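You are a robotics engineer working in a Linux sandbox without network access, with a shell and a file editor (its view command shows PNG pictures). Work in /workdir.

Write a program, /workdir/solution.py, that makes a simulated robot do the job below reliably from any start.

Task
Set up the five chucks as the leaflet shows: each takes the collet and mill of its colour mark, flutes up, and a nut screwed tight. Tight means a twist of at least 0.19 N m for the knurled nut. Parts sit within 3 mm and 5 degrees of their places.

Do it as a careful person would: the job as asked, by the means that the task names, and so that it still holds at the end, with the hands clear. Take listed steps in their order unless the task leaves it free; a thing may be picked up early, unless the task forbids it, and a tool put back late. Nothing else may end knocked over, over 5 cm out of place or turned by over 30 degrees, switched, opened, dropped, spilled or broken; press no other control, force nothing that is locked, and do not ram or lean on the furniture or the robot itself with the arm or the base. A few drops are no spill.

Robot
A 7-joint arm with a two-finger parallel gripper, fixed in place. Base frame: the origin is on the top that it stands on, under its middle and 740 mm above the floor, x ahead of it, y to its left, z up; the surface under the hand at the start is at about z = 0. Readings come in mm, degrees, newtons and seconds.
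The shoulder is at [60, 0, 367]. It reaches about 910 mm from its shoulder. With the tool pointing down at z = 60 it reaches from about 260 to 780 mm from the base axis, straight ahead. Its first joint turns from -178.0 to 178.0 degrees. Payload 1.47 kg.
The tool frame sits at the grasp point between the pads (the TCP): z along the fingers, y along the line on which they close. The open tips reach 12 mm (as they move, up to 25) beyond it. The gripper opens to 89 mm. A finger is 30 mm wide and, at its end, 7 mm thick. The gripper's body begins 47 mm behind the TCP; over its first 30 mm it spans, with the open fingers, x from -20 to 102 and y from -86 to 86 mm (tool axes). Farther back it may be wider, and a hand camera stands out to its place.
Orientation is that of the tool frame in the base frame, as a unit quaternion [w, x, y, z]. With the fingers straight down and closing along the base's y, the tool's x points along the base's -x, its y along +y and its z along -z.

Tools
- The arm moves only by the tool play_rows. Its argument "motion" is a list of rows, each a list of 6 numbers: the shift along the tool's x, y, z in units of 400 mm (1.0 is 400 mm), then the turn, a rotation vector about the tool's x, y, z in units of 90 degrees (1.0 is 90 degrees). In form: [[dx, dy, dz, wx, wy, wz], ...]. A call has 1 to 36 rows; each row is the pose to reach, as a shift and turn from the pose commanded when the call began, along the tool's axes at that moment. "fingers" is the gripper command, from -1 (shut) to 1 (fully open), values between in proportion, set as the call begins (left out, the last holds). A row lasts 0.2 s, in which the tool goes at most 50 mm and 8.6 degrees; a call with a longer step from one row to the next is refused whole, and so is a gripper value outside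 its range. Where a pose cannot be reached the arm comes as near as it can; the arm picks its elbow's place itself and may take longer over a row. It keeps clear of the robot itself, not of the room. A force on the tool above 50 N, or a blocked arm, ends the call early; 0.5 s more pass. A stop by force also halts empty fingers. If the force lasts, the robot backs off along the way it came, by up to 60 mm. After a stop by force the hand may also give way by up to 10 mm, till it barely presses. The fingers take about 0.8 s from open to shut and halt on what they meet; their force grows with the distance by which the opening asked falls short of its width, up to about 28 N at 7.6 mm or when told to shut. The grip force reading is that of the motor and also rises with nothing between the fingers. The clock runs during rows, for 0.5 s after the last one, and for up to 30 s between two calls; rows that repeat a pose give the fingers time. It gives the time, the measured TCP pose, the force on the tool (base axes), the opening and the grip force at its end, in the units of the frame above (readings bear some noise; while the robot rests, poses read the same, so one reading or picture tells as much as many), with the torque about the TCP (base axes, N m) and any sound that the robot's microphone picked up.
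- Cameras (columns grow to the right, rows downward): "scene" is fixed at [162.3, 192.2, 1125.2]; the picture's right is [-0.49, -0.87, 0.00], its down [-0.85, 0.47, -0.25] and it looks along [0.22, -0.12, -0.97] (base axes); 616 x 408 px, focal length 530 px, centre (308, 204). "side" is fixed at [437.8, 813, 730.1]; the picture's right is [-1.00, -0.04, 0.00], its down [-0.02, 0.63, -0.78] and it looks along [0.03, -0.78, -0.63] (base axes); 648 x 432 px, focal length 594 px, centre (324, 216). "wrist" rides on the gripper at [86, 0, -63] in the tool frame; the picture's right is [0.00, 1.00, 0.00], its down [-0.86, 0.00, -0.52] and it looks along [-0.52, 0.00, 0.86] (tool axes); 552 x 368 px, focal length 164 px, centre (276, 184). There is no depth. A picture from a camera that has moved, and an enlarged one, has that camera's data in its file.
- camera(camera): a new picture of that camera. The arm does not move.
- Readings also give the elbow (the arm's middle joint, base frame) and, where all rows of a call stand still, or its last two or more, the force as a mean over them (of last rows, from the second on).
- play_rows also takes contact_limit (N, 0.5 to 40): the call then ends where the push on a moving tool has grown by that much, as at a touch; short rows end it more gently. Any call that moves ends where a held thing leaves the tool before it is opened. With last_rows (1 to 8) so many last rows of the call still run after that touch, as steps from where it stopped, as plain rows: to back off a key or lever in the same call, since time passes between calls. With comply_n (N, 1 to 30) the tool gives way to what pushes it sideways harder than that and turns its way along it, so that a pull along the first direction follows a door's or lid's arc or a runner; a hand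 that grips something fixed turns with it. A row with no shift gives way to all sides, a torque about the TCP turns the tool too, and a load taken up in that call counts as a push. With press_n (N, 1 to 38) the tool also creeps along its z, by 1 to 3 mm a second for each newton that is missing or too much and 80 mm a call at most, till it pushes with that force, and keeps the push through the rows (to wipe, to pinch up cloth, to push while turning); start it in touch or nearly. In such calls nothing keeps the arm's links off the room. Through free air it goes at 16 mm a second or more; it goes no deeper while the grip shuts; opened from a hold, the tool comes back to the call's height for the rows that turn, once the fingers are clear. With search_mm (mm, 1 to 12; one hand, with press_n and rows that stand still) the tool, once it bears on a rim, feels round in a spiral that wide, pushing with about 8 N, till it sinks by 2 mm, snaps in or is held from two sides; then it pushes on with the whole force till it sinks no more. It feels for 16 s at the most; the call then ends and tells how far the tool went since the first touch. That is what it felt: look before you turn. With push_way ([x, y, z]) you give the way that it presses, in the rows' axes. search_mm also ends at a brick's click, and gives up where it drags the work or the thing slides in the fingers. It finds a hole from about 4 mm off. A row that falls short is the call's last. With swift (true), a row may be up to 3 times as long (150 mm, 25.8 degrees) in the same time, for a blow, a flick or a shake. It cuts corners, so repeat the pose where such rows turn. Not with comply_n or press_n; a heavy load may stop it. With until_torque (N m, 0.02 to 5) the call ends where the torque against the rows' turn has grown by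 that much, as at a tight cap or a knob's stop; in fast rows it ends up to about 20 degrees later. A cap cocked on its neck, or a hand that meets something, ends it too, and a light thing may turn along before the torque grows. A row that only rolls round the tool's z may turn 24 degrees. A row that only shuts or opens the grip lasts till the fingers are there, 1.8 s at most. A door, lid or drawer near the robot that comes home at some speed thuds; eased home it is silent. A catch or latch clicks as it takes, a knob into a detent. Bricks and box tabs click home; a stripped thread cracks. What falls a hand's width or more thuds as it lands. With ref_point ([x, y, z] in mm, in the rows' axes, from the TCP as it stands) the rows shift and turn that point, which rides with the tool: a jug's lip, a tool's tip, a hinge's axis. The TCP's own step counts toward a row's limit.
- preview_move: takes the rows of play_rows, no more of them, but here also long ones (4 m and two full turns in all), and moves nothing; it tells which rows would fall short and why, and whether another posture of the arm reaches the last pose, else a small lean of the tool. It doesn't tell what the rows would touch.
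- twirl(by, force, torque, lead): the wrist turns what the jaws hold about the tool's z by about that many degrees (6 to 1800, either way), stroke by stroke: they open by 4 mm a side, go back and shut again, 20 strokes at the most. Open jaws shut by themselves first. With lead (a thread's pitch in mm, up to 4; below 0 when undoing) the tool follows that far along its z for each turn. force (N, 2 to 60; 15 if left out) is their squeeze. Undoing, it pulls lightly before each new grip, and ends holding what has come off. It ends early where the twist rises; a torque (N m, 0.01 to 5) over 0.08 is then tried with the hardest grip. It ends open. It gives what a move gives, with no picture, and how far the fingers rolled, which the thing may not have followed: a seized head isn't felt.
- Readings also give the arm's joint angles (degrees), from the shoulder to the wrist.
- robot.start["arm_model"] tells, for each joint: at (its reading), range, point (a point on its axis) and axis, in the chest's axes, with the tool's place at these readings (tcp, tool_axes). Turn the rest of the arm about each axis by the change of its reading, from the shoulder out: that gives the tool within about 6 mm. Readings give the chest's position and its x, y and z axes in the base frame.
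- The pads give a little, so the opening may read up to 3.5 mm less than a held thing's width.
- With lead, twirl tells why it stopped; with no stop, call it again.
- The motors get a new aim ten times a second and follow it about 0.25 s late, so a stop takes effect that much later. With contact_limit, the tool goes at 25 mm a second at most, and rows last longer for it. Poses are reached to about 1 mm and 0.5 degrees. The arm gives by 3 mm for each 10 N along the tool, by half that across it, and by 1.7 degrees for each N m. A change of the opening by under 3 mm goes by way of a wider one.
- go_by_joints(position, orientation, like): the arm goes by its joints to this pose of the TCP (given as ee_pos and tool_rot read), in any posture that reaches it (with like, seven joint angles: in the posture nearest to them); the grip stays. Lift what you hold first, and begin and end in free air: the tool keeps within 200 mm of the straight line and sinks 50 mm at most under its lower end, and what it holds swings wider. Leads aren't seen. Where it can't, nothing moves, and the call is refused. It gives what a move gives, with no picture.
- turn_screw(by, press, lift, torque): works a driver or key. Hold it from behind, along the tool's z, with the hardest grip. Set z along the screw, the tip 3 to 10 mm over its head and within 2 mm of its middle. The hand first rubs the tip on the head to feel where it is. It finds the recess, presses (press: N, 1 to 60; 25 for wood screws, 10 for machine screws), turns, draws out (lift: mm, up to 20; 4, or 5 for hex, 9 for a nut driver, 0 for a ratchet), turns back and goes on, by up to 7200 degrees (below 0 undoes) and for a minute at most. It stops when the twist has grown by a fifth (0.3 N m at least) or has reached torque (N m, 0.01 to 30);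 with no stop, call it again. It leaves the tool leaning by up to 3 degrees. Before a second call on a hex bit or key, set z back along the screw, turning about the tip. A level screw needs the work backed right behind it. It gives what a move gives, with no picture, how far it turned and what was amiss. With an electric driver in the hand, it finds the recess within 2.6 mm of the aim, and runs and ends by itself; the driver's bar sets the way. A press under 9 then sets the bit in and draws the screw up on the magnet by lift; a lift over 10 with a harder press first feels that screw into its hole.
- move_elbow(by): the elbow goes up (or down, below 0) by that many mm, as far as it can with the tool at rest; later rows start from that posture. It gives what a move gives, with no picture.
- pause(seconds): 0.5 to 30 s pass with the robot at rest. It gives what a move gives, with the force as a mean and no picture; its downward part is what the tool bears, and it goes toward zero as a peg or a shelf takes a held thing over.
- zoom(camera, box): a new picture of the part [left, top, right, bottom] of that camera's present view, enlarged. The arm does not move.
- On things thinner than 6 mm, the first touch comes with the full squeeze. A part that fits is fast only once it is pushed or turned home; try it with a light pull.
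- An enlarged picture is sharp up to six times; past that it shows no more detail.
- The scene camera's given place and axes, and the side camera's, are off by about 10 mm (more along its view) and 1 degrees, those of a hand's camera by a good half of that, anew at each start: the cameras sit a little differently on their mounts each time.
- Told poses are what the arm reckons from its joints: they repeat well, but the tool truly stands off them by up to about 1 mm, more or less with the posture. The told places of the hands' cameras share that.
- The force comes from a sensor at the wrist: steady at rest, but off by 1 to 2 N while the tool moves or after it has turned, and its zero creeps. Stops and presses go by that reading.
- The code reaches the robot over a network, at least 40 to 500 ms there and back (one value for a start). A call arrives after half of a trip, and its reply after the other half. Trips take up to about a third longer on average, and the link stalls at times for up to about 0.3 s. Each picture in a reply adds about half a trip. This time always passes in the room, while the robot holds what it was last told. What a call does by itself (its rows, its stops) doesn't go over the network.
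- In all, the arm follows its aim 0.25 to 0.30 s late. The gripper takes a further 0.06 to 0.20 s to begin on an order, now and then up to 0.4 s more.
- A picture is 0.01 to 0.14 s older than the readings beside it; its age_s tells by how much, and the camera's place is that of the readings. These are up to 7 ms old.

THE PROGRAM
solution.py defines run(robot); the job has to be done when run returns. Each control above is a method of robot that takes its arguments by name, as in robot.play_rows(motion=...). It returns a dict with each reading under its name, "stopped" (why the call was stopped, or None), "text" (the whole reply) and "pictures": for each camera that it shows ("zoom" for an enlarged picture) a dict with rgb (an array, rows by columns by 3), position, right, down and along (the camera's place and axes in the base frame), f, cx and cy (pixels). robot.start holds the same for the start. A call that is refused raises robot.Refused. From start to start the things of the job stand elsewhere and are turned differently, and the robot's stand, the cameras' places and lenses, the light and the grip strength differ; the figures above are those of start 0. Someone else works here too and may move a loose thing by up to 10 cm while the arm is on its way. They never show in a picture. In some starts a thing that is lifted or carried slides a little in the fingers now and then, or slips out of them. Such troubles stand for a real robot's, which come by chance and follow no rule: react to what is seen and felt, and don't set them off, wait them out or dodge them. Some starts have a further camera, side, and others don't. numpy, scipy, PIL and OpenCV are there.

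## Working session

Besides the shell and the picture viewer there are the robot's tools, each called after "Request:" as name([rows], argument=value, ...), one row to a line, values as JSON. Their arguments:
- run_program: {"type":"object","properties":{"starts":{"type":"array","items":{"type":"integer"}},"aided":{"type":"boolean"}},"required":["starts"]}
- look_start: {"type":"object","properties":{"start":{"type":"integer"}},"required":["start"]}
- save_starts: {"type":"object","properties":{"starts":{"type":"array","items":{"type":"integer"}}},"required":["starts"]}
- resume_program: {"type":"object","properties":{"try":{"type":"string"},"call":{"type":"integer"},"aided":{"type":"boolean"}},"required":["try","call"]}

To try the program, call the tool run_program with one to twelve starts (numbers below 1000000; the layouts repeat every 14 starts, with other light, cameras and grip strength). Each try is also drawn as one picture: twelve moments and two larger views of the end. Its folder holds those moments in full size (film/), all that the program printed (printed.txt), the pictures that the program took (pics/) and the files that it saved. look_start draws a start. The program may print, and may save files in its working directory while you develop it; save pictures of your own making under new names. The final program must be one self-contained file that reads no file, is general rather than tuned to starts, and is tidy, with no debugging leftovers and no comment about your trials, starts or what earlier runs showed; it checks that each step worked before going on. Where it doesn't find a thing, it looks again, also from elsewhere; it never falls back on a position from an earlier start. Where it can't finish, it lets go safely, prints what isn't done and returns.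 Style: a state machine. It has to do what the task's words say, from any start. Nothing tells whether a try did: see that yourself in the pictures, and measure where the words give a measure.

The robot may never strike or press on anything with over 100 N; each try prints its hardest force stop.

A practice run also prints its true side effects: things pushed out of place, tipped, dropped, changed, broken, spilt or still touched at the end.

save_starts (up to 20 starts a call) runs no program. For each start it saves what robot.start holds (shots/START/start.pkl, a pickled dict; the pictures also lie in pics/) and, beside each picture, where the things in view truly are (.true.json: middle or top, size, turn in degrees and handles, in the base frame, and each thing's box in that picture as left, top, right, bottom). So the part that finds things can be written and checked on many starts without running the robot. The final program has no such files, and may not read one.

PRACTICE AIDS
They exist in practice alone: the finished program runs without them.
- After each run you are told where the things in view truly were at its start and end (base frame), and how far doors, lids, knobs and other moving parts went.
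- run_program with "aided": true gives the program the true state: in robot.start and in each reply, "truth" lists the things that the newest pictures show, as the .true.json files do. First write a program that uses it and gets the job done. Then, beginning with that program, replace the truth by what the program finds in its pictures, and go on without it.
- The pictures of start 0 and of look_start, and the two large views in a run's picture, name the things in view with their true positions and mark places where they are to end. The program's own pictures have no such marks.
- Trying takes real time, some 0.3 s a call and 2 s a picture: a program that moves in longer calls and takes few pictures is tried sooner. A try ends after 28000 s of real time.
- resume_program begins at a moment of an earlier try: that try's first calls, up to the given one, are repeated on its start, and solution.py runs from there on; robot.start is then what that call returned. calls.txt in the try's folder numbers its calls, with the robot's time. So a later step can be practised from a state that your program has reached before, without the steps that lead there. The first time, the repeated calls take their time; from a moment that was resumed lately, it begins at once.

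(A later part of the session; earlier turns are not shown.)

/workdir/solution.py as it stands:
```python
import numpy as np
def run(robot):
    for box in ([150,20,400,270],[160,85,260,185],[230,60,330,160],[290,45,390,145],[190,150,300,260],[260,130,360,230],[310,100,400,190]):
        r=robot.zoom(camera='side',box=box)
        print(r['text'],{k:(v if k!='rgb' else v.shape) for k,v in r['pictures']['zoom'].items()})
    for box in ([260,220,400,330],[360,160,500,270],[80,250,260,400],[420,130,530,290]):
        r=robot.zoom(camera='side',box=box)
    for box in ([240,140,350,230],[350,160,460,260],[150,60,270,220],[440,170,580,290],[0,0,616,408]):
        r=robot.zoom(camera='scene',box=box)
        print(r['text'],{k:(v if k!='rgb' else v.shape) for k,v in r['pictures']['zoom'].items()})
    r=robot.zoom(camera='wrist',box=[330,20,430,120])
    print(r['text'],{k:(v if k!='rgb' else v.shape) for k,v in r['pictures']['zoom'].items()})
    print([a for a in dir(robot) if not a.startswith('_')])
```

View /workdir/view/a.png

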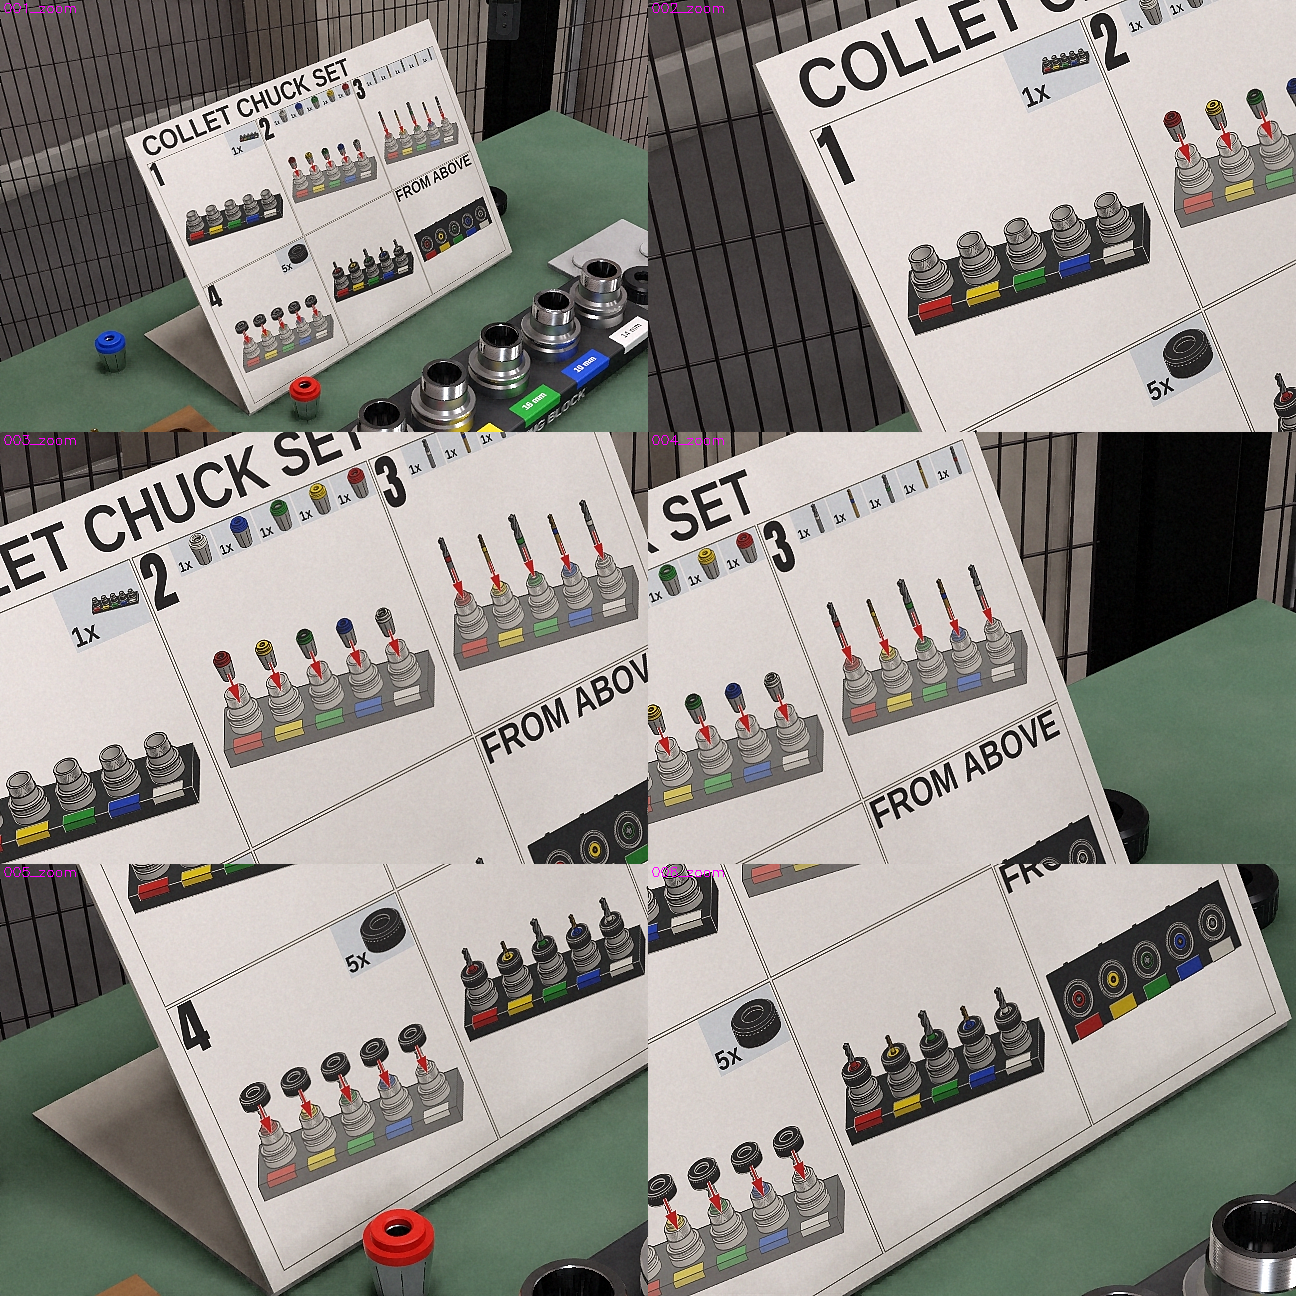

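View /workdir/view/b.png

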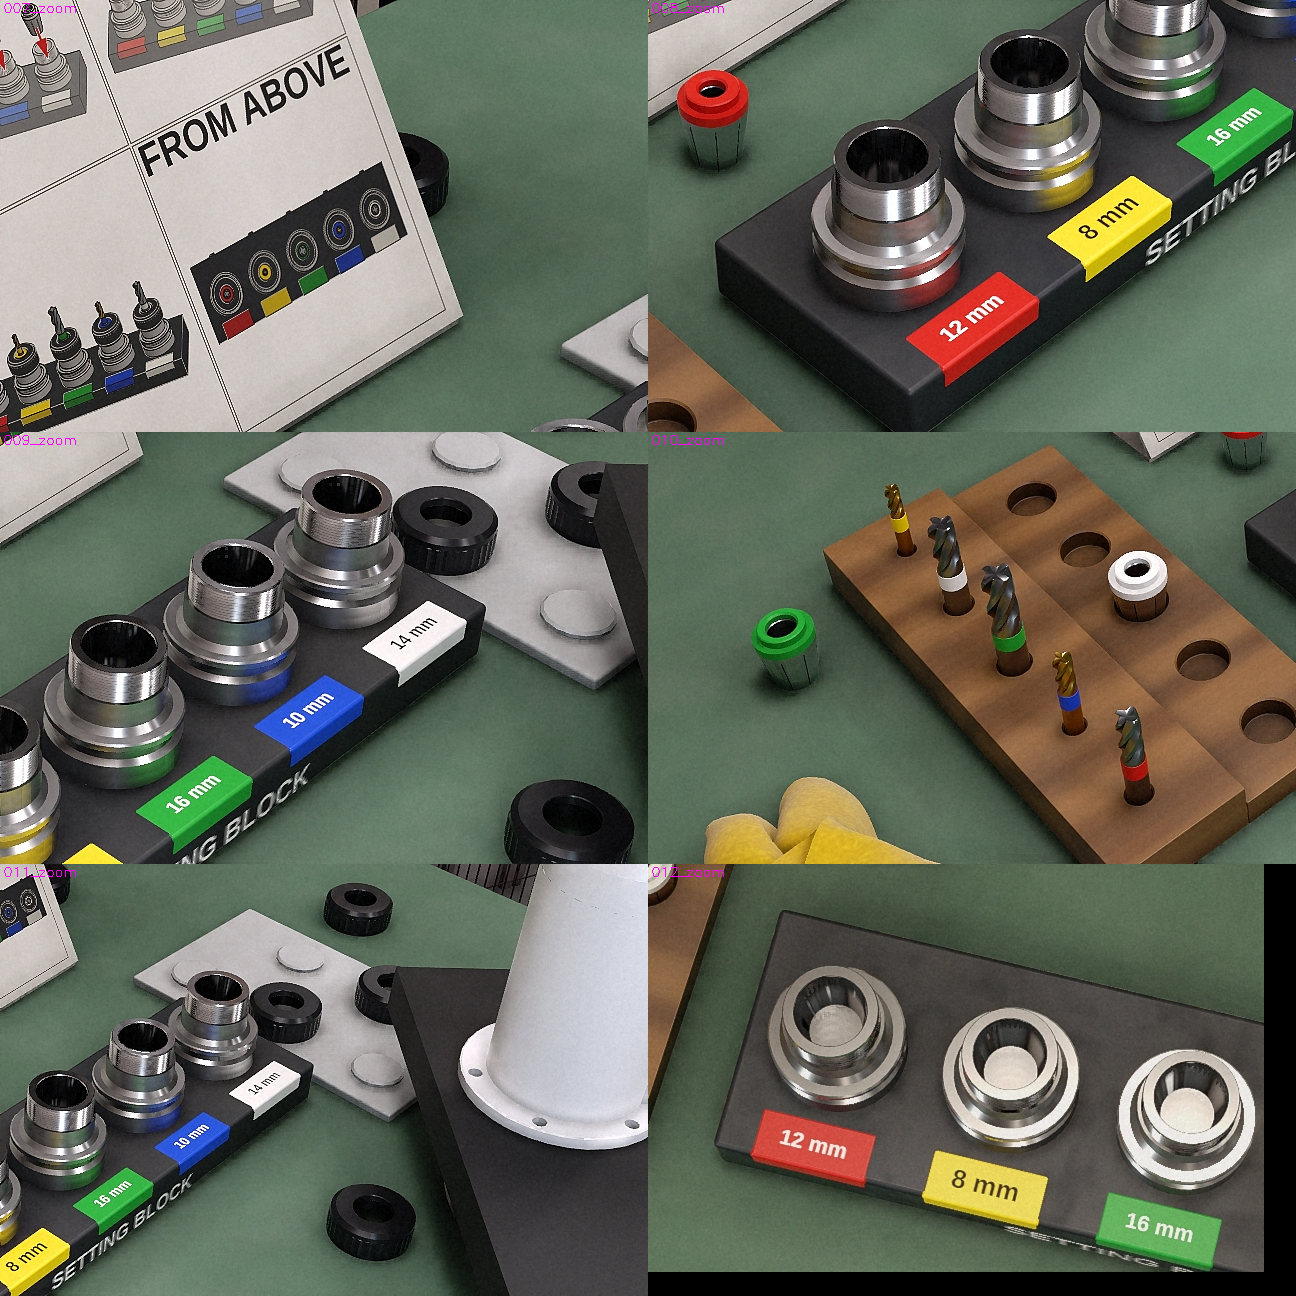

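View /workdir/view/c.png

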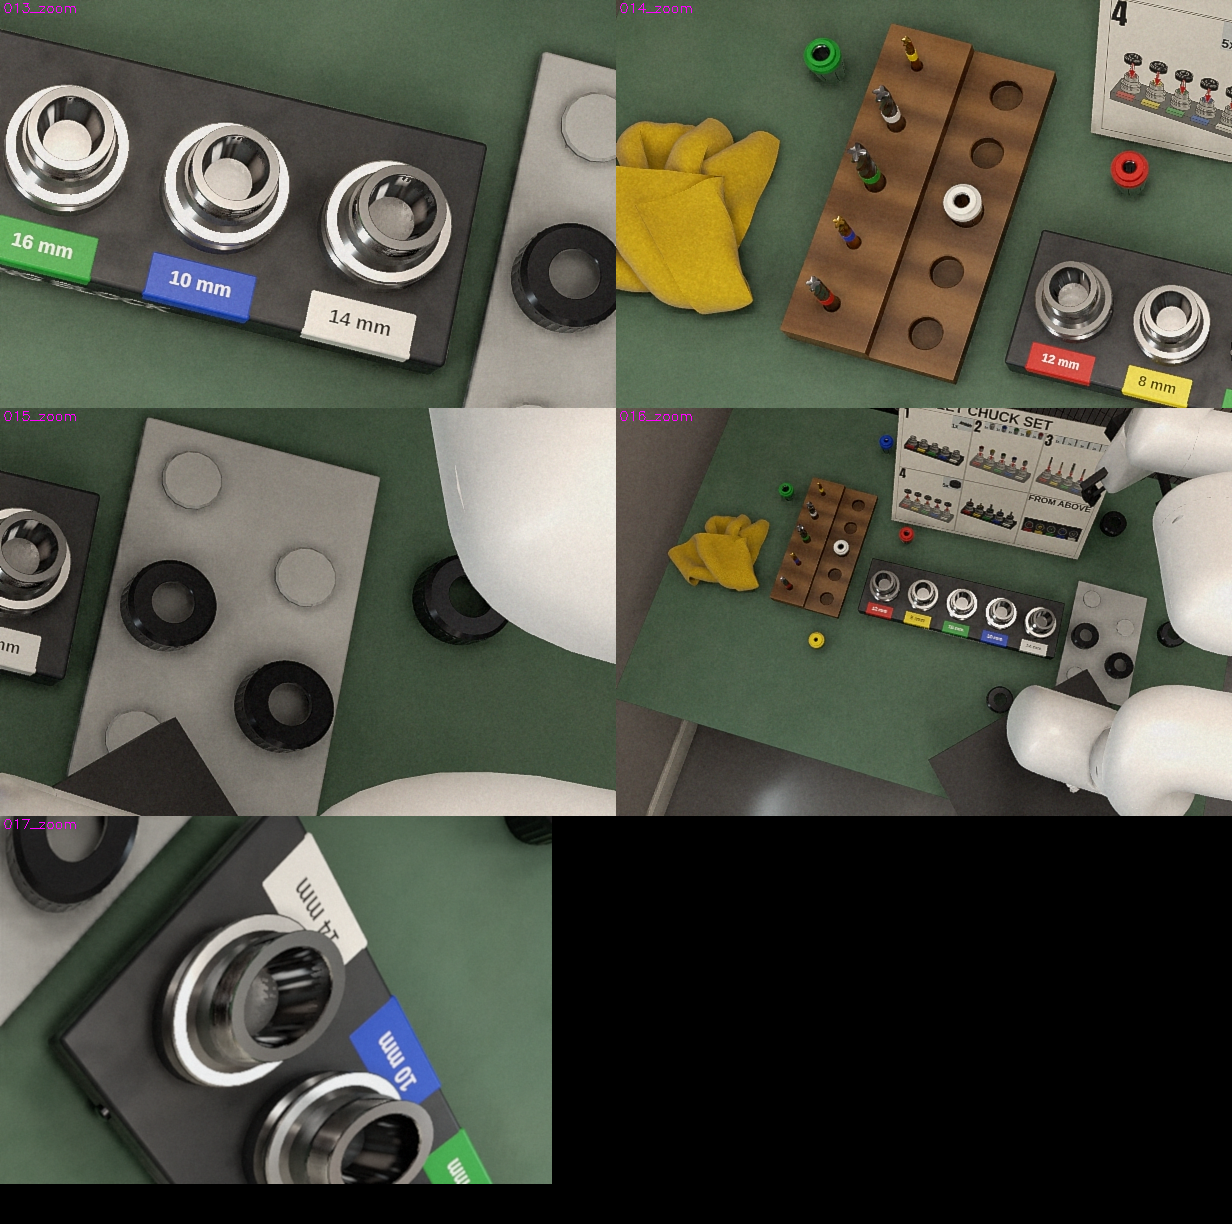

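```bash
cd /workdir && cat > dev/tr.py <<'E'
import json,glob,numpy as np
def truth(s):
    T=[]
    for f in sorted(glob.glob(f'/workdir/shots/{s}/pics/*.true.json')):
        for t in json.load(open(f))['things']:
            if not any(u['name']==t['name'] and u['centre']==t['centre'] for u in T): T.append(t)
    return T
if __name__=='__main__':
    for s in range(20):
        T=truth(s)
        print('==',s,len(T))
        for kind in ('block','collet','mill','nut'):
            print('  ',kind,'; '.join(f"{t['name'][:1] if kind!='nut' else ''} {t['centre'][0]:.0f},{t['centre'][1]:.0f},{t['centre'][2]:.0f} r{np.hypot(t['centre'][0]-60,t['centre'][1]):.0f}"+(f" tilt{t['tilt']}" if t['tilt'] else '')+(f" yaw{t['yaw']}" if kind=='block' else '')+(f" d{t['size'][0]:.0f}x{t['size'][2]:.0f}" if kind=='mill' and s<4 else '') for t in T if kind in t['name']))
        o=[t['name'] for t in T if not any(k in t['name'] for k in ('block','collet','mill','nut'))]
        if o: print(o)
E
python3 dev/tr.py
```

```text
== 0 16
   block c 373,6,46 r313 yaw-133.0
   collet r 571,28,20 r512; y 457,303,20 r499; g 794,211,20 r764; b 790,-38,20 r731; w 612,166,25 r576
   mill r 589,302,47 r609 d12x83; y 747,144,41 r702 d8x72; g 668,223,51 r648 d16x92; b 629,262,43 r626 d10x76; w 708,183,48 r673 d14x86
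   nut  168,32,11 r113;  109,-218,19 r223;  195,-190,19 r233;  110,-354,11 r358;  377,-386,11 r499
== 1 16
   block c 359,-2,46 r299 yaw-136.0
   collet r 519,6,20 r459; y 578,65,20 r522; g 291,75,20 r243; b 831,108,20 r779; w 414,292,20 r459
   mill r 589,302,47 r609 d12x83; y 747,144,41 r702 d8x72; g 668,223,51 r648 d16x92; b 629,262,43 r626 d10x76; w 708,183,48 r673 d14x86
   nut  138,-152,19 r171;  111,-239,19 r244;  305,-278,16 r371 tilt11;  48,-369,11 r369;  363,-396,11 r499
== 2 16
   block c 370,-245,46 r395 yaw180.0
   collet r 501,-361,20 r570; y 430,-351,20 r510; g 507,-78,20 r454; b 514,-139,20 r475; w 731,-81,20 r676
   mill r 716,-217,47 r691 d12x83; y 745,-439,41 r814 d8x72; g 731,-328,51 r747 d16x92; b 724,-272,43 r718 d10x76; w 738,-383,48 r779 d14x86
   nut  266,-112,11 r234;  10,-248,19 r253;  109,-247,19 r252;  -102,-290,11 r332;  87,-429,15 r430 tilt11
== 3 16
   block c 298,133,46 r273 yaw-51.0
   collet r 777,188,20 r741; y 365,297,20 r426; g 500,124,20 r457; b 817,-52,20 r759; w 803,34,20 r744
   mill r 571,304,47 r595 d12x83; y 738,154,41 r695 d8x72; g 654,229,51 r637 d16x92; b 613,267,43 r614 d10x76; w 696,192,48 r664 d14x86
   nut  176,-18,11 r117;  189,-350,19 r373 tilt1;  200,-205,19 r248;  265,-84,11 r222;  313,-190,11 r316
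== 4 16
   block c 400,64,46 r346 yaw-136.0
   collet r 517,0,20 r457; y 534,448,20 r652; g 789,20,20 r729; b 624,102,20 r573; w 849,263,20 r832
   mill r 624,337,47 r657; y 783,179,41 r745; g 704,258,51 r694; b 664,298,43 r674; w 743,219,48 r717
   nut  175,-105,19 r156;  188,70,11 r146;  369,-294,11 r427;  399,-96,11 r352;  272,-322,16 r386 tilt12
== 5 16
   block c 348,27,46 r289 yaw46.0
   collet r 451,-46,20 r394; y 297,215,20 r320; g 868,123,20 r817; b 460,324,20 r515; w 627,151,25 r587
   mill r 595,285,47 r606; y 764,137,41 r717; g 680,211,51 r655; b 638,248,43 r629; w 722,174,48 r684
   nut  138,-152,19 r171;  111,-239,19 r244;  248,156,11 r244;  135,-433,11 r439;  368,-410,11 r513
== 6 16
   block c 388,61,46 r334 yaw-134.0
   collet r 617,144,20 r575; y 360,256,20 r394; g 776,62,20 r719; b 517,374,20 r591; w 866,100,20 r812
   mill r 624,337,47 r657; y 783,179,41 r745; g 704,258,51 r694; b 664,298,43 r674; w 743,219,48 r717
   nut  364,-127,11 r329;  107,-199,19 r204;  187,-334,17 r357 tilt14;  369,-304,11 r433;  250,-246,19 r311
== 7 16
   block c 400,53,46 r344 yaw-135.0
   collet r 434,334,20 r501; y 390,213,20 r393; g 467,-48,20 r410; b 597,78,20 r543; w 827,269,20 r813
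   mill r 624,337,47 r657; y 783,179,41 r745; g 704,258,51 r694; b 664,298,43 r674; w 743,219,48 r717
   nut  174,-113,19 r161;  407,-321,11 r473;  275,100,11 r237;  44,-297,11 r297;  279,-305,18 r375 tilt16
== 8 16
   block c 243,-340,46 r386 yaw-85.0
   collet r 357,-354,20 r462; y 112,-296,20 r301; b 108,-148,20 r156; w 482,115,20 r437
   mill r 193,16,47 r134; y 417,32,41 r358; g 305,24,51 r246; b 249,20,43 r190; w 361,28,48 r302
   nut  190,-614,19 r628;  410,-615,16 r708 tilt12;  275,-616,19 r652;  224,-746,16 r764 tilt11;  400,-727,16 r803 tilt11
['leaflet']
== 9 16
   block c 351,28,46 r292 yaw-136.0
   collet r 538,44,20 r480; y 473,327,20 r527; g 474,-21,20 r415; b 770,13,20 r710; w 761,225,20 r736
   mill r 589,302,47 r609; y 747,144,41 r702; g 668,223,51 r648; b 629,262,43 r626; w 708,183,48 r673
   nut  138,-152,19 r171;  73,-395,11 r395;  198,-212,19 r253;  332,-158,11 r315;  329,-371,11 r458
== 10 16
   block c 344,36,46 r286 yaw-122.0
   collet r 770,8,20 r710; y 532,245,25 r532; g 572,206,25 r552; b 790,233,20 r766; w 507,314,20 r546
   mill r 589,302,47 r609; y 747,144,41 r702; g 668,223,51 r648; b 629,262,43 r626; w 708,183,48 r673
   nut  110,-167,19 r174;  92,-255,19 r257;  198,-287,19 r318;  132,-408,11 r414;  302,-386,11 r456
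== 11 16
   block c 337,21,46 r278 yaw-132.0
   collet r 529,61,20 r473; y 789,255,20 r772; g 414,-59,20 r359; b 324,196,20 r329; w 415,285,20 r455
   mill r 589,302,47 r609; y 747,144,41 r702; g 668,223,51 r648; b 629,262,43 r626; w 708,183,48 r673
   nut  138,-152,19 r171;  353,-381,11 r481;  361,-140,11 r332;  205,-451,11 r474;  219,-302,19 r341
== 12 16
   block c 399,71,46 r346 yaw-137.0
   collet r 828,16,20 r768; y 597,118,20 r550; g 325,156,20 r308; b 785,54,20 r727; w 552,389,20 r627
   mill r 621,351,47 r662; y 785,199,41 r752; g 703,275,51 r699; b 662,313,43 r679; w 744,237,48 r724
   nut  218,72,11 r174;  131,-213,19 r225;  355,-135,11 r324;  385,-349,11 r477;  258,-418,11 r463
== 13 16
   block c 370,-195,46 r366 yaw180.0
   collet r 528,-313,20 r563; y 476,-22,20 r417; g 295,-297,20 r379; b 724,32,20 r665; w 650,-540,20 r800
   mill r 730,-153,47 r687; y 730,-377,41 r769; g 730,-265,51 r721; b 730,-209,43 r702; w 730,-321,48 r743
   nut  98,-175,19 r179;  15,-212,19 r217;  92,-260,19 r262;  -130,-306,11 r360;  23,-384,17 r386 tilt14
== 14 16
   block c 373,6,46 r313 yaw-133.0
   collet r 571,28,20 r512; y 457,303,20 r499; g 794,211,20 r764; b 790,-38,20 r731; w 612,166,25 r576
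   mill r 589,302,47 r609; y 747,144,41 r702; g 668,223,51 r648; b 629,262,43 r626; w 708,183,48 r673
   nut  168,32,11 r113;  109,-218,19 r223;  195,-190,19 r233;  110,-354,11 r358;  377,-386,11 r499
== 15 16
   block c 359,-2,46 r299 yaw-136.0
   collet r 519,6,20 r459; y 578,64,20 r522; g 291,75,20 r243; b 831,108,20 r779; w 414,292,20 r459
   mill r 589,302,47 r609; y 747,144,41 r702; g 668,223,51 r648; b 629,262,43 r626; w 708,183,48 r673
   nut  138,-152,19 r171;  111,-239,19 r244;  305,-278,16 r371 tilt11;  48,-369,11 r369;  363,-396,11 r499
== 16 16
   block c 370,-245,46 r395 yaw-180.0
   collet r 501,-361,20 r570; y 430,-351,20 r510; g 507,-78,20 r454; b 514,-138,20 r475; w 731,-81,20 r676
   mill r 717,-217,47 r692; y 746,-439,41 r814; g 731,-328,51 r747; b 724,-272,43 r718; w 738,-383,48 r779
   nut  266,-112,11 r234;  10,-247,19 r252;  109,-247,19 r252;  -102,-290,11 r332;  87,-429,15 r430 tilt11
== 17 16
   block c 298,133,46 r273 yaw-51.0
   collet r 777,188,20 r741; y 365,297,20 r426; g 500,124,20 r457; b 817,-52,20 r759; w 803,34,20 r744
   mill r 571,304,47 r595; y 738,154,41 r695; g 654,229,51 r637; b 613,267,43 r614; w 696,192,48 r664
   nut  176,-18,11 r117;  189,-350,19 r373 tilt1;  200,-205,19 r248;  265,-84,11 r222;  313,-190,11 r316
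== 18 16
   block c 400,64,46 r346 yaw-136.0
   collet r 517,0,20 r457; y 534,448,20 r652; g 789,20,20 r729; b 624,102,20 r573; w 849,263,20 r832
   mill r 624,337,47 r657; y 783,179,41 r745; g 704,258,51 r694; b 664,298,43 r674; w 743,219,48 r717
   nut  175,-105,19 r156;  188,70,11 r146;  369,-294,11 r427;  399,-96,11 r352;  272,-322,16 r386 tilt12
== 19 16
   block c 348,27,46 r289 yaw46.0
   collet r 451,-46,20 r394; y 297,215,20 r320; g 868,123,20 r817; b 460,324,20 r515; w 627,151,25 r587
   mill r 595,285,47 r606; y 764,137,41 r717; g 680,211,51 r655; b 638,248,43 r629; w 722,174,48 r684
   nut  138,-152,19 r171;  111,-239,19 r244;  248,156,11 r244;  135,-433,11 r439;  368,-410,11 r513
```

View /workdir/view/sc1.png

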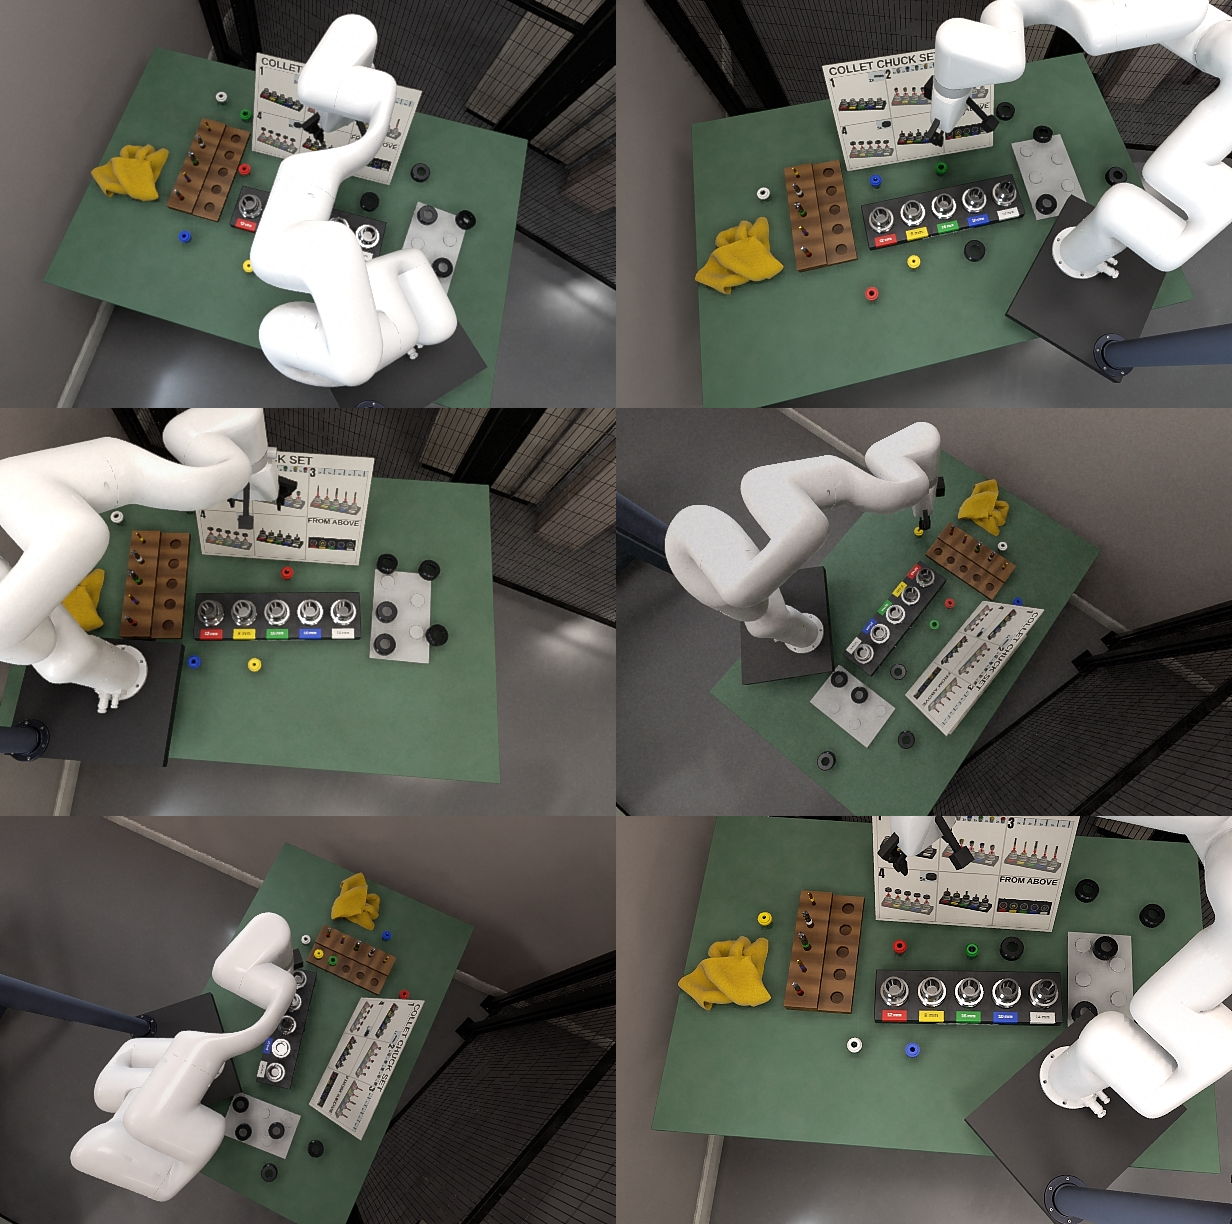

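View /workdir/view/sc2.png

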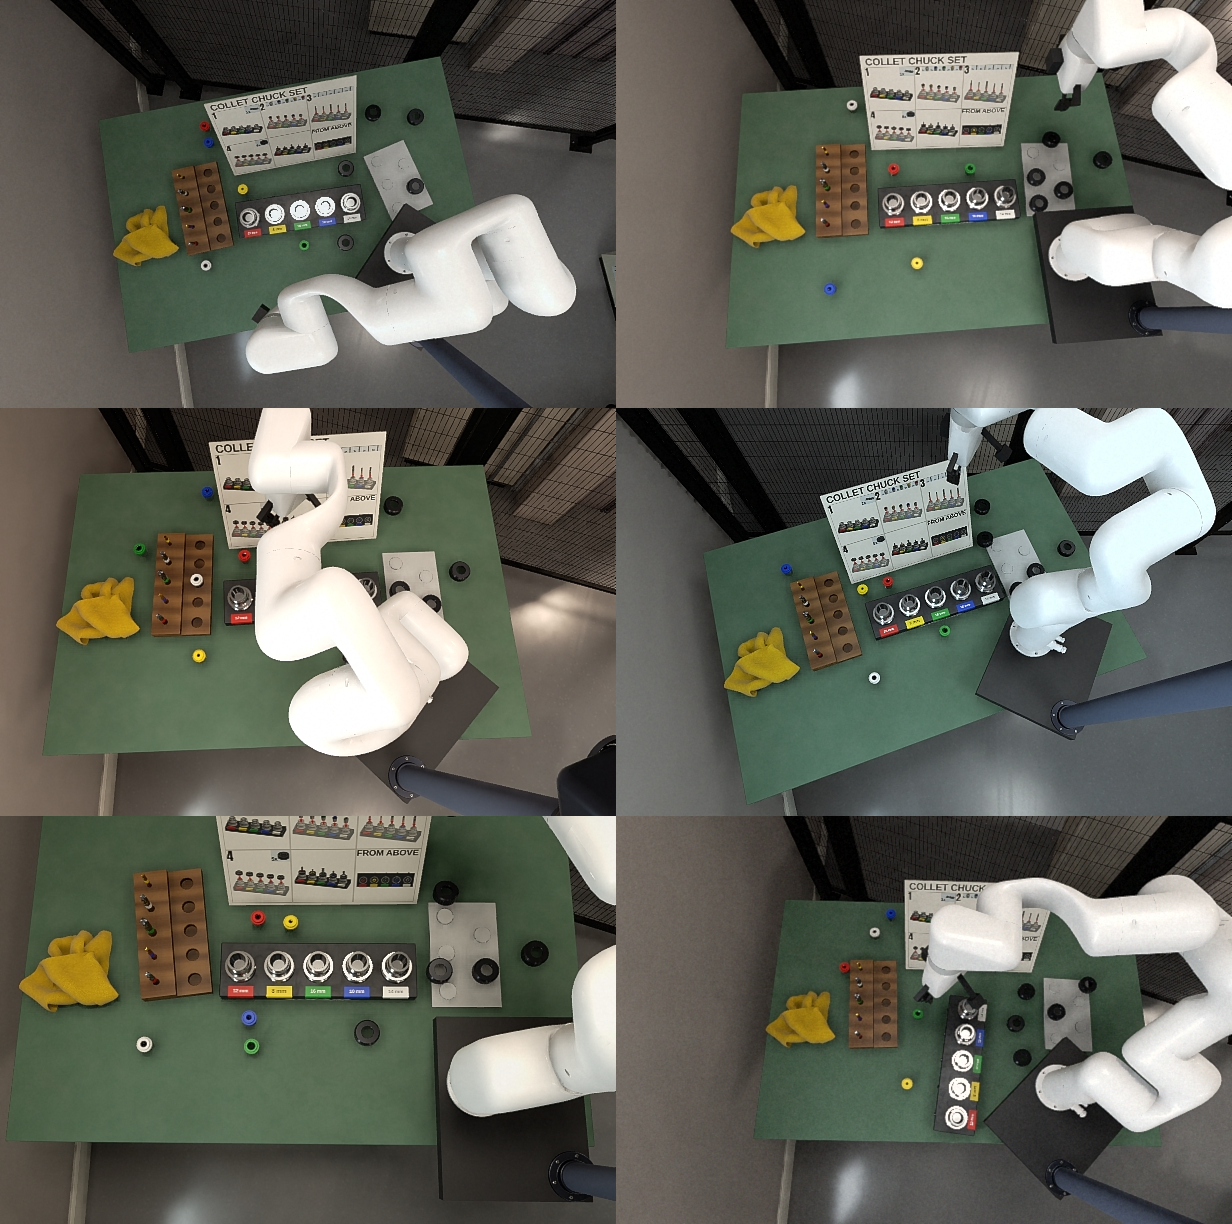

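```bash
cd /workdir && cat > dev/base.py <<'E'
import numpy as np, pickle, time
from scipy.spatial.transform import Rotation as Rot
def q2R(q): return Rot.from_quat([q[1],q[2],q[3],q[0]]).as_matrix()
def R2q(R):
    x,y,z,w=Rot.from_matrix(R).as_quat(); return [float(w),float(x),float(y),float(z)]
def rv(v): return Rot.from_rotvec(np.radians(np.asarray(v,float))).as_matrix()
DOWN=np.diag([-1.,1,-1])
def down(yaw,tilt=0): return rv([0,0,yaw])@rv([0,-tilt,0])@DOWN
def proj(c,P):
    d=np.asarray(P,float)-c['position']; z=d@c['along']
    return np.stack([c['cx']+c['f']*(d@c['right'])/z,c['cy']+c['f']*(d@c['down'])/z],-1)
class A:
    def __init__(s,robot): s.r=robot; s.up(robot.start); s.log=[]; s.cams=dict(robot.start.get('pictures',{}))
    def up(s,r):
        if 'ee_pos' in r:
            s.last=r; s.p=np.array(r['ee_pos']); s.R=q2R(r['tool_rot']); s.q=np.array(r['joint angles'])
        return r
    def rows(s,p,R=None,step=45,astep=8):
        R=s.R if R is None else R
        d=s.R.T@(np.asarray(p,float)-s.p); w=np.degrees(Rot.from_matrix(s.R.T@R).as_rotvec())
        n=max(1,int(np.ceil(max(np.linalg.norm(d)/step,np.linalg.norm(w)/astep))))
        return [[float(x) for x in np.r_[d/400,w/90]*k/n] for k in range(1,n+1)]
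    def move(s,p,R=None,step=45,astep=8,**kw):
        R=s.R if R is None else R
        for _ in range(5):
            rows=s.rows(p,R,step,astep)
            r=s.up(s.r.play_rows(motion=rows[:36],**kw))
            if len(rows)<=36 or r['stopped']: return r
    def grip(s,f): return s.up(s.r.play_rows(motion=[[0]*6],fingers=f))
    def zoom(s,cam,box):
        r=s.r.zoom(camera=cam,box=[int(b) for b in box]); c=r['pictures']['zoom']
        s.log.append(dict(cam=cam,pic=c,p=s.p,R=s.R,q=s.q,opening=s.last['opening'])); return c
    def cam(s,cam):
        r=s.r.camera(camera=cam); c=r['pictures'][cam]; s.cams[cam]=c; s.truth=r.get('truth')
        s.log.append(dict(cam=cam,pic=c,p=s.p,R=s.R,q=s.q,opening=s.last['opening'])); return c
    def wcam(s):
        return dict(position=s.p+s.R@[86,0,-63.4],right=s.R@[0,1,0],down=s.R@[-.8558,0,-.5174],along=s.R@[-.5174,0,.8558],f=163.9,cx=276,cy=184,rgb=np.zeros((368,552)))
    def zat(s,cam,P,k):
        c=s.wcam() if cam=='wrist' else s.cams[cam]; u=proj(c,P); h,w=c['rgb'].shape[:2]
        l=np.clip(u[0]-w/k/2,0,w-w/k); t=np.clip(u[1]-h/k/2,0,h-h/k)
        return s.zoom(cam,[l,t,l+w/k,t+h/k])
    def save(s): pickle.dump(s.log,open('log.pkl','wb'))
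E
cat > dev/e1.py <<'E'
def run(robot):
    a=A(robot)
    t=time.time()
    r=a.move([430,200,330],down(0)); print(r['text'],r.keys(),time.time()-t)
    r=a.move([430,380,250],down(0)); print(r['text'],r['pictures'].keys(),time.time()-t)
    a.zat('side',a.p+[0,0,90],1.6); a.zat('side',a.p+[-20,0,30],3); a.zat('scene',a.p+[0,0,90],2)
    r=a.move([430,380,250],down(90)); print(r['text'])
    a.zat('side',a.p+[0,0,90],1.6);a.zat('scene',a.p+[0,0,90],2)
    for f in (1,0.5,0.2,-0.3,-0.7,-1):
        r=a.grip(f); print(f,r['opening'],r['grasp_force'],r['time'])
        a.zat('side',a.p+[0,0,30],3); a.cam('wrist')
    print(r['text'])
    for tgt,R in (([168,32,20],down(180)),([168,32,20],down(0)),([849,263,35],down(18,35)),([849,263,35],down(18,0))):
        d=a.R.T@(np.array(tgt)-a.p); w=np.degrees(Rot.from_matrix(a.R.T@R).as_rotvec())
        r=robot.preview_move(motion=[list(map(float,np.r_[d/400,w/90]))]); print(r)
    a.save()
E
cat dev/base.py dev/e1.py > solution.py
```

```text
(no output)
```

Request:
run_program(starts=[0], aided=true)

```text
start 0: the program ran to its end; ended at 20 s after 30 calls; force stops 0; side effects: none; picture: runs/003_start0/film.png
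truly, at the start (base frame, mm): chuck setting block middle [373.0, 6.0, 46.0], turned -133.0 degrees; red-topped collet middle [571.0, 28.0, 20.0], turned 145.0 degrees; red-banded mill middle [589.0, 302.0, 47.0], turned -135.0 degrees; yellow-topped collet middle [457.0, 303.0, 20.0], turned 76.0 degrees; yellow-banded mill middle [747.0, 144.0, 41.0], turned -135.0 degrees; green-topped collet middle [794.0, 211.0, 20.0], turned -36.0 degrees; green-banded mill middle [668.0, 223.0, 51.0], turned -135.0 degrees; blue-topped collet middle [790.0, -38.0, 20.0], turned -59.0 degrees; blue-banded mill middle [629.0, 262.0, 43.0], turned -135.0 degrees; white-topped collet middle [612.0, 166.0, 25.0], turned -135.0 degrees; white-banded mill middle [708.0, 183.0, 48.0], turned -135.0 degrees; knurled nut middle [168.0, 32.0, 11.0], turned -116.0 degrees; knurled nut middle [109.0, -218.0, 19.0], turned -135.0 degrees; knurled nut middle [195.0, -190.0, 19.0], turned -135.0 degrees; knurled nut middle [110.0, -354.0, 11.0], turned 79.0 degrees; knurled nut middle [377.0, -386.0, 11.0], turned -98.0 degrees
truly, at the end (base frame, mm): chuck setting block middle [373.0, 6.0, 46.0], turned -133.0 degrees; red-topped collet middle [571.0, 28.0, 20.0], turned 145.0 degrees; red-banded mill middle [589.0, 302.0, 47.0], turned -135.0 degrees; yellow-topped collet middle [457.0, 303.0, 20.0], turned 76.0 degrees; yellow-banded mill middle [747.0, 144.0, 41.0], turned -135.0 degrees; green-topped collet middle [794.0, 211.0, 20.0], turned -36.0 degrees; green-banded mill middle [668.0, 223.0, 51.0], turned -135.0 degrees; blue-topped collet middle [790.0, -38.0, 20.0], turned -59.0 degrees; blue-banded mill middle [629.0, 262.0, 43.0], turned -135.0 degrees; white-topped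 collet middle [612.0, 166.0, 25.0], turned -135.0 degrees; white-banded mill middle [708.0, 183.0, 48.0], turned -135.0 degrees; knurled nut middle [168.0, 32.0, 11.0], turned -116.0 degrees; knurled nut middle [109.0, -218.0, 19.0], turned -135.0 degrees; knurled nut middle [195.0, -190.0, 19.0], turned -135.0 degrees; knurled nut middle [110.0, -354.0, 11.0], turned 79.0 degrees; knurled nut middle [377.0, -386.0, 11.0], turned -98.0 degrees
; no clear posture reaches the last pose from here)', 'would fall short': 'row 1 (row 1: the arm is stretched; short by 151.0 mm and 23.0 degrees; no clear posture reaches the last pose from here)', 'truth': [{'name': 'chuck setting block', 'centre': [373.0, 6.0, 46.0], 'size': [420.0, 120.0, 92.0], 'yaw': -133.0, 'tilt': 0, 'foot_top_z': [0.0, 92.0]}, {'name': 'red-topped collet', 'centre': [571.0, 28.0, 20.0], 'size': [32.0, 32.0, 40.0], 'yaw': 145.0, 'tilt': 0, 'foot_top_z': [0.0, 40.0]}, {'name': 'red-banded mill', 'centre': [589.0, 302.0, 47.0], 'size': [12.0, 12.0, 83.0], 'yaw': -135.0, 'tilt': 0, 'foot_top_z': [5.0, 88.0]}, {'name': 'yellow-topped collet', 'centre': [457.0, 303.0, 20.0], 'size': [32.0, 32.0, 40.0], 'yaw': 76.0, 'tilt': 0, 'foot_top_z': [0.0, 40.0]}, {'name': 'yellow-banded mill', 'centre': [747.0, 144.0, 41.0], 'size': [8.0, 8.0, 72.0], 'yaw': -135.0, 'tilt': 0, 'foot_top_z': [5.0, 77.0]}, {'name': 'green-topped collet', 'centre': [794.0, 211.0, 20.0], 'size': [32.0, 32.0, 40.0], 'yaw': -36.0, 'tilt': 0, 'foot_top_z': [0.0, 40.0]}, {'name': 'green-banded mill', 'centre': [668.0, 223.0, 51.0], 'size': [16.0, 16.0, 92.0], 'yaw': -135.0, 'tilt': 0, 'foot_top_z': [5.0, 97.0]}, {'name': 'blue-topped collet', 'centre': [790.0, -38.0, 20.0], 'size': [32.0, 32.0, 40.0], 'yaw': -59.0, 'tilt': 0, 'foot_top_z': [0.0,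 40.0]}, {'name': 'blue-banded mill', 'centre': [629.0, 262.0, 43.0], 'size': [10.0, 10.0, 76.0], 'yaw': -135.0, 'tilt': 0, 'foot_top_z': [5.0, 81.0]}, {'name': 'white-topped collet', 'centre': [612.0, 166.0, 25.0], 'size': [32.0, 32.0, 40.0], 'yaw': -135.0, 'tilt': 0, 'foot_top_z': [5.0, 45.0]}, {'name': 'white-banded mill', 'centre': [708.0, 183.0, 48.0], 'size': [14.0, 14.0, 86.0], 'yaw': -135.0, 'tilt': 0, 'foot_top_z': [5.0, 91.0]}, {'name': 'knurled nut', 'centre': [168.0, 32.0, 11.0], 'size': [54.0, 54.0, 22.0], 'yaw': -116.0, 'tilt': 0, 'foot_top_z': [0.0, 22.0]}, {'name': 'knurled nut', 'centre': [109.0, -218.0, 19.0], 'size': [54.0, 54.0, 22.0], 'yaw': -135.0, 'tilt': 0, 'foot_top_z': [8.0, 30.0]}, {'name': 'knurled nut', 'centre': [195.0, -190.0, 19.0], 'size': [54.0, 54.0, 22.0], 'yaw': -135.0, 'tilt': 0, 'foot_top_z': [8.0, 30.0]}, {'name': 'knurled nut', 'centre': [110.0, -354.0, 11.0], 'size': [54.0, 54.0, 22.0], 'yaw': 79.0, 'tilt': 0, 'foot_top_z': [0.0, 22.0]}, {'name': 'knurled nut', 'centre': [377.0, -386.0, 11.0], 'size': [54.0, 54.0, 22.0], 'yaw': -98.0, 'tilt': 0, 'foot_top_z': [0.0, 22.0]}], 'pictures': {}}
```

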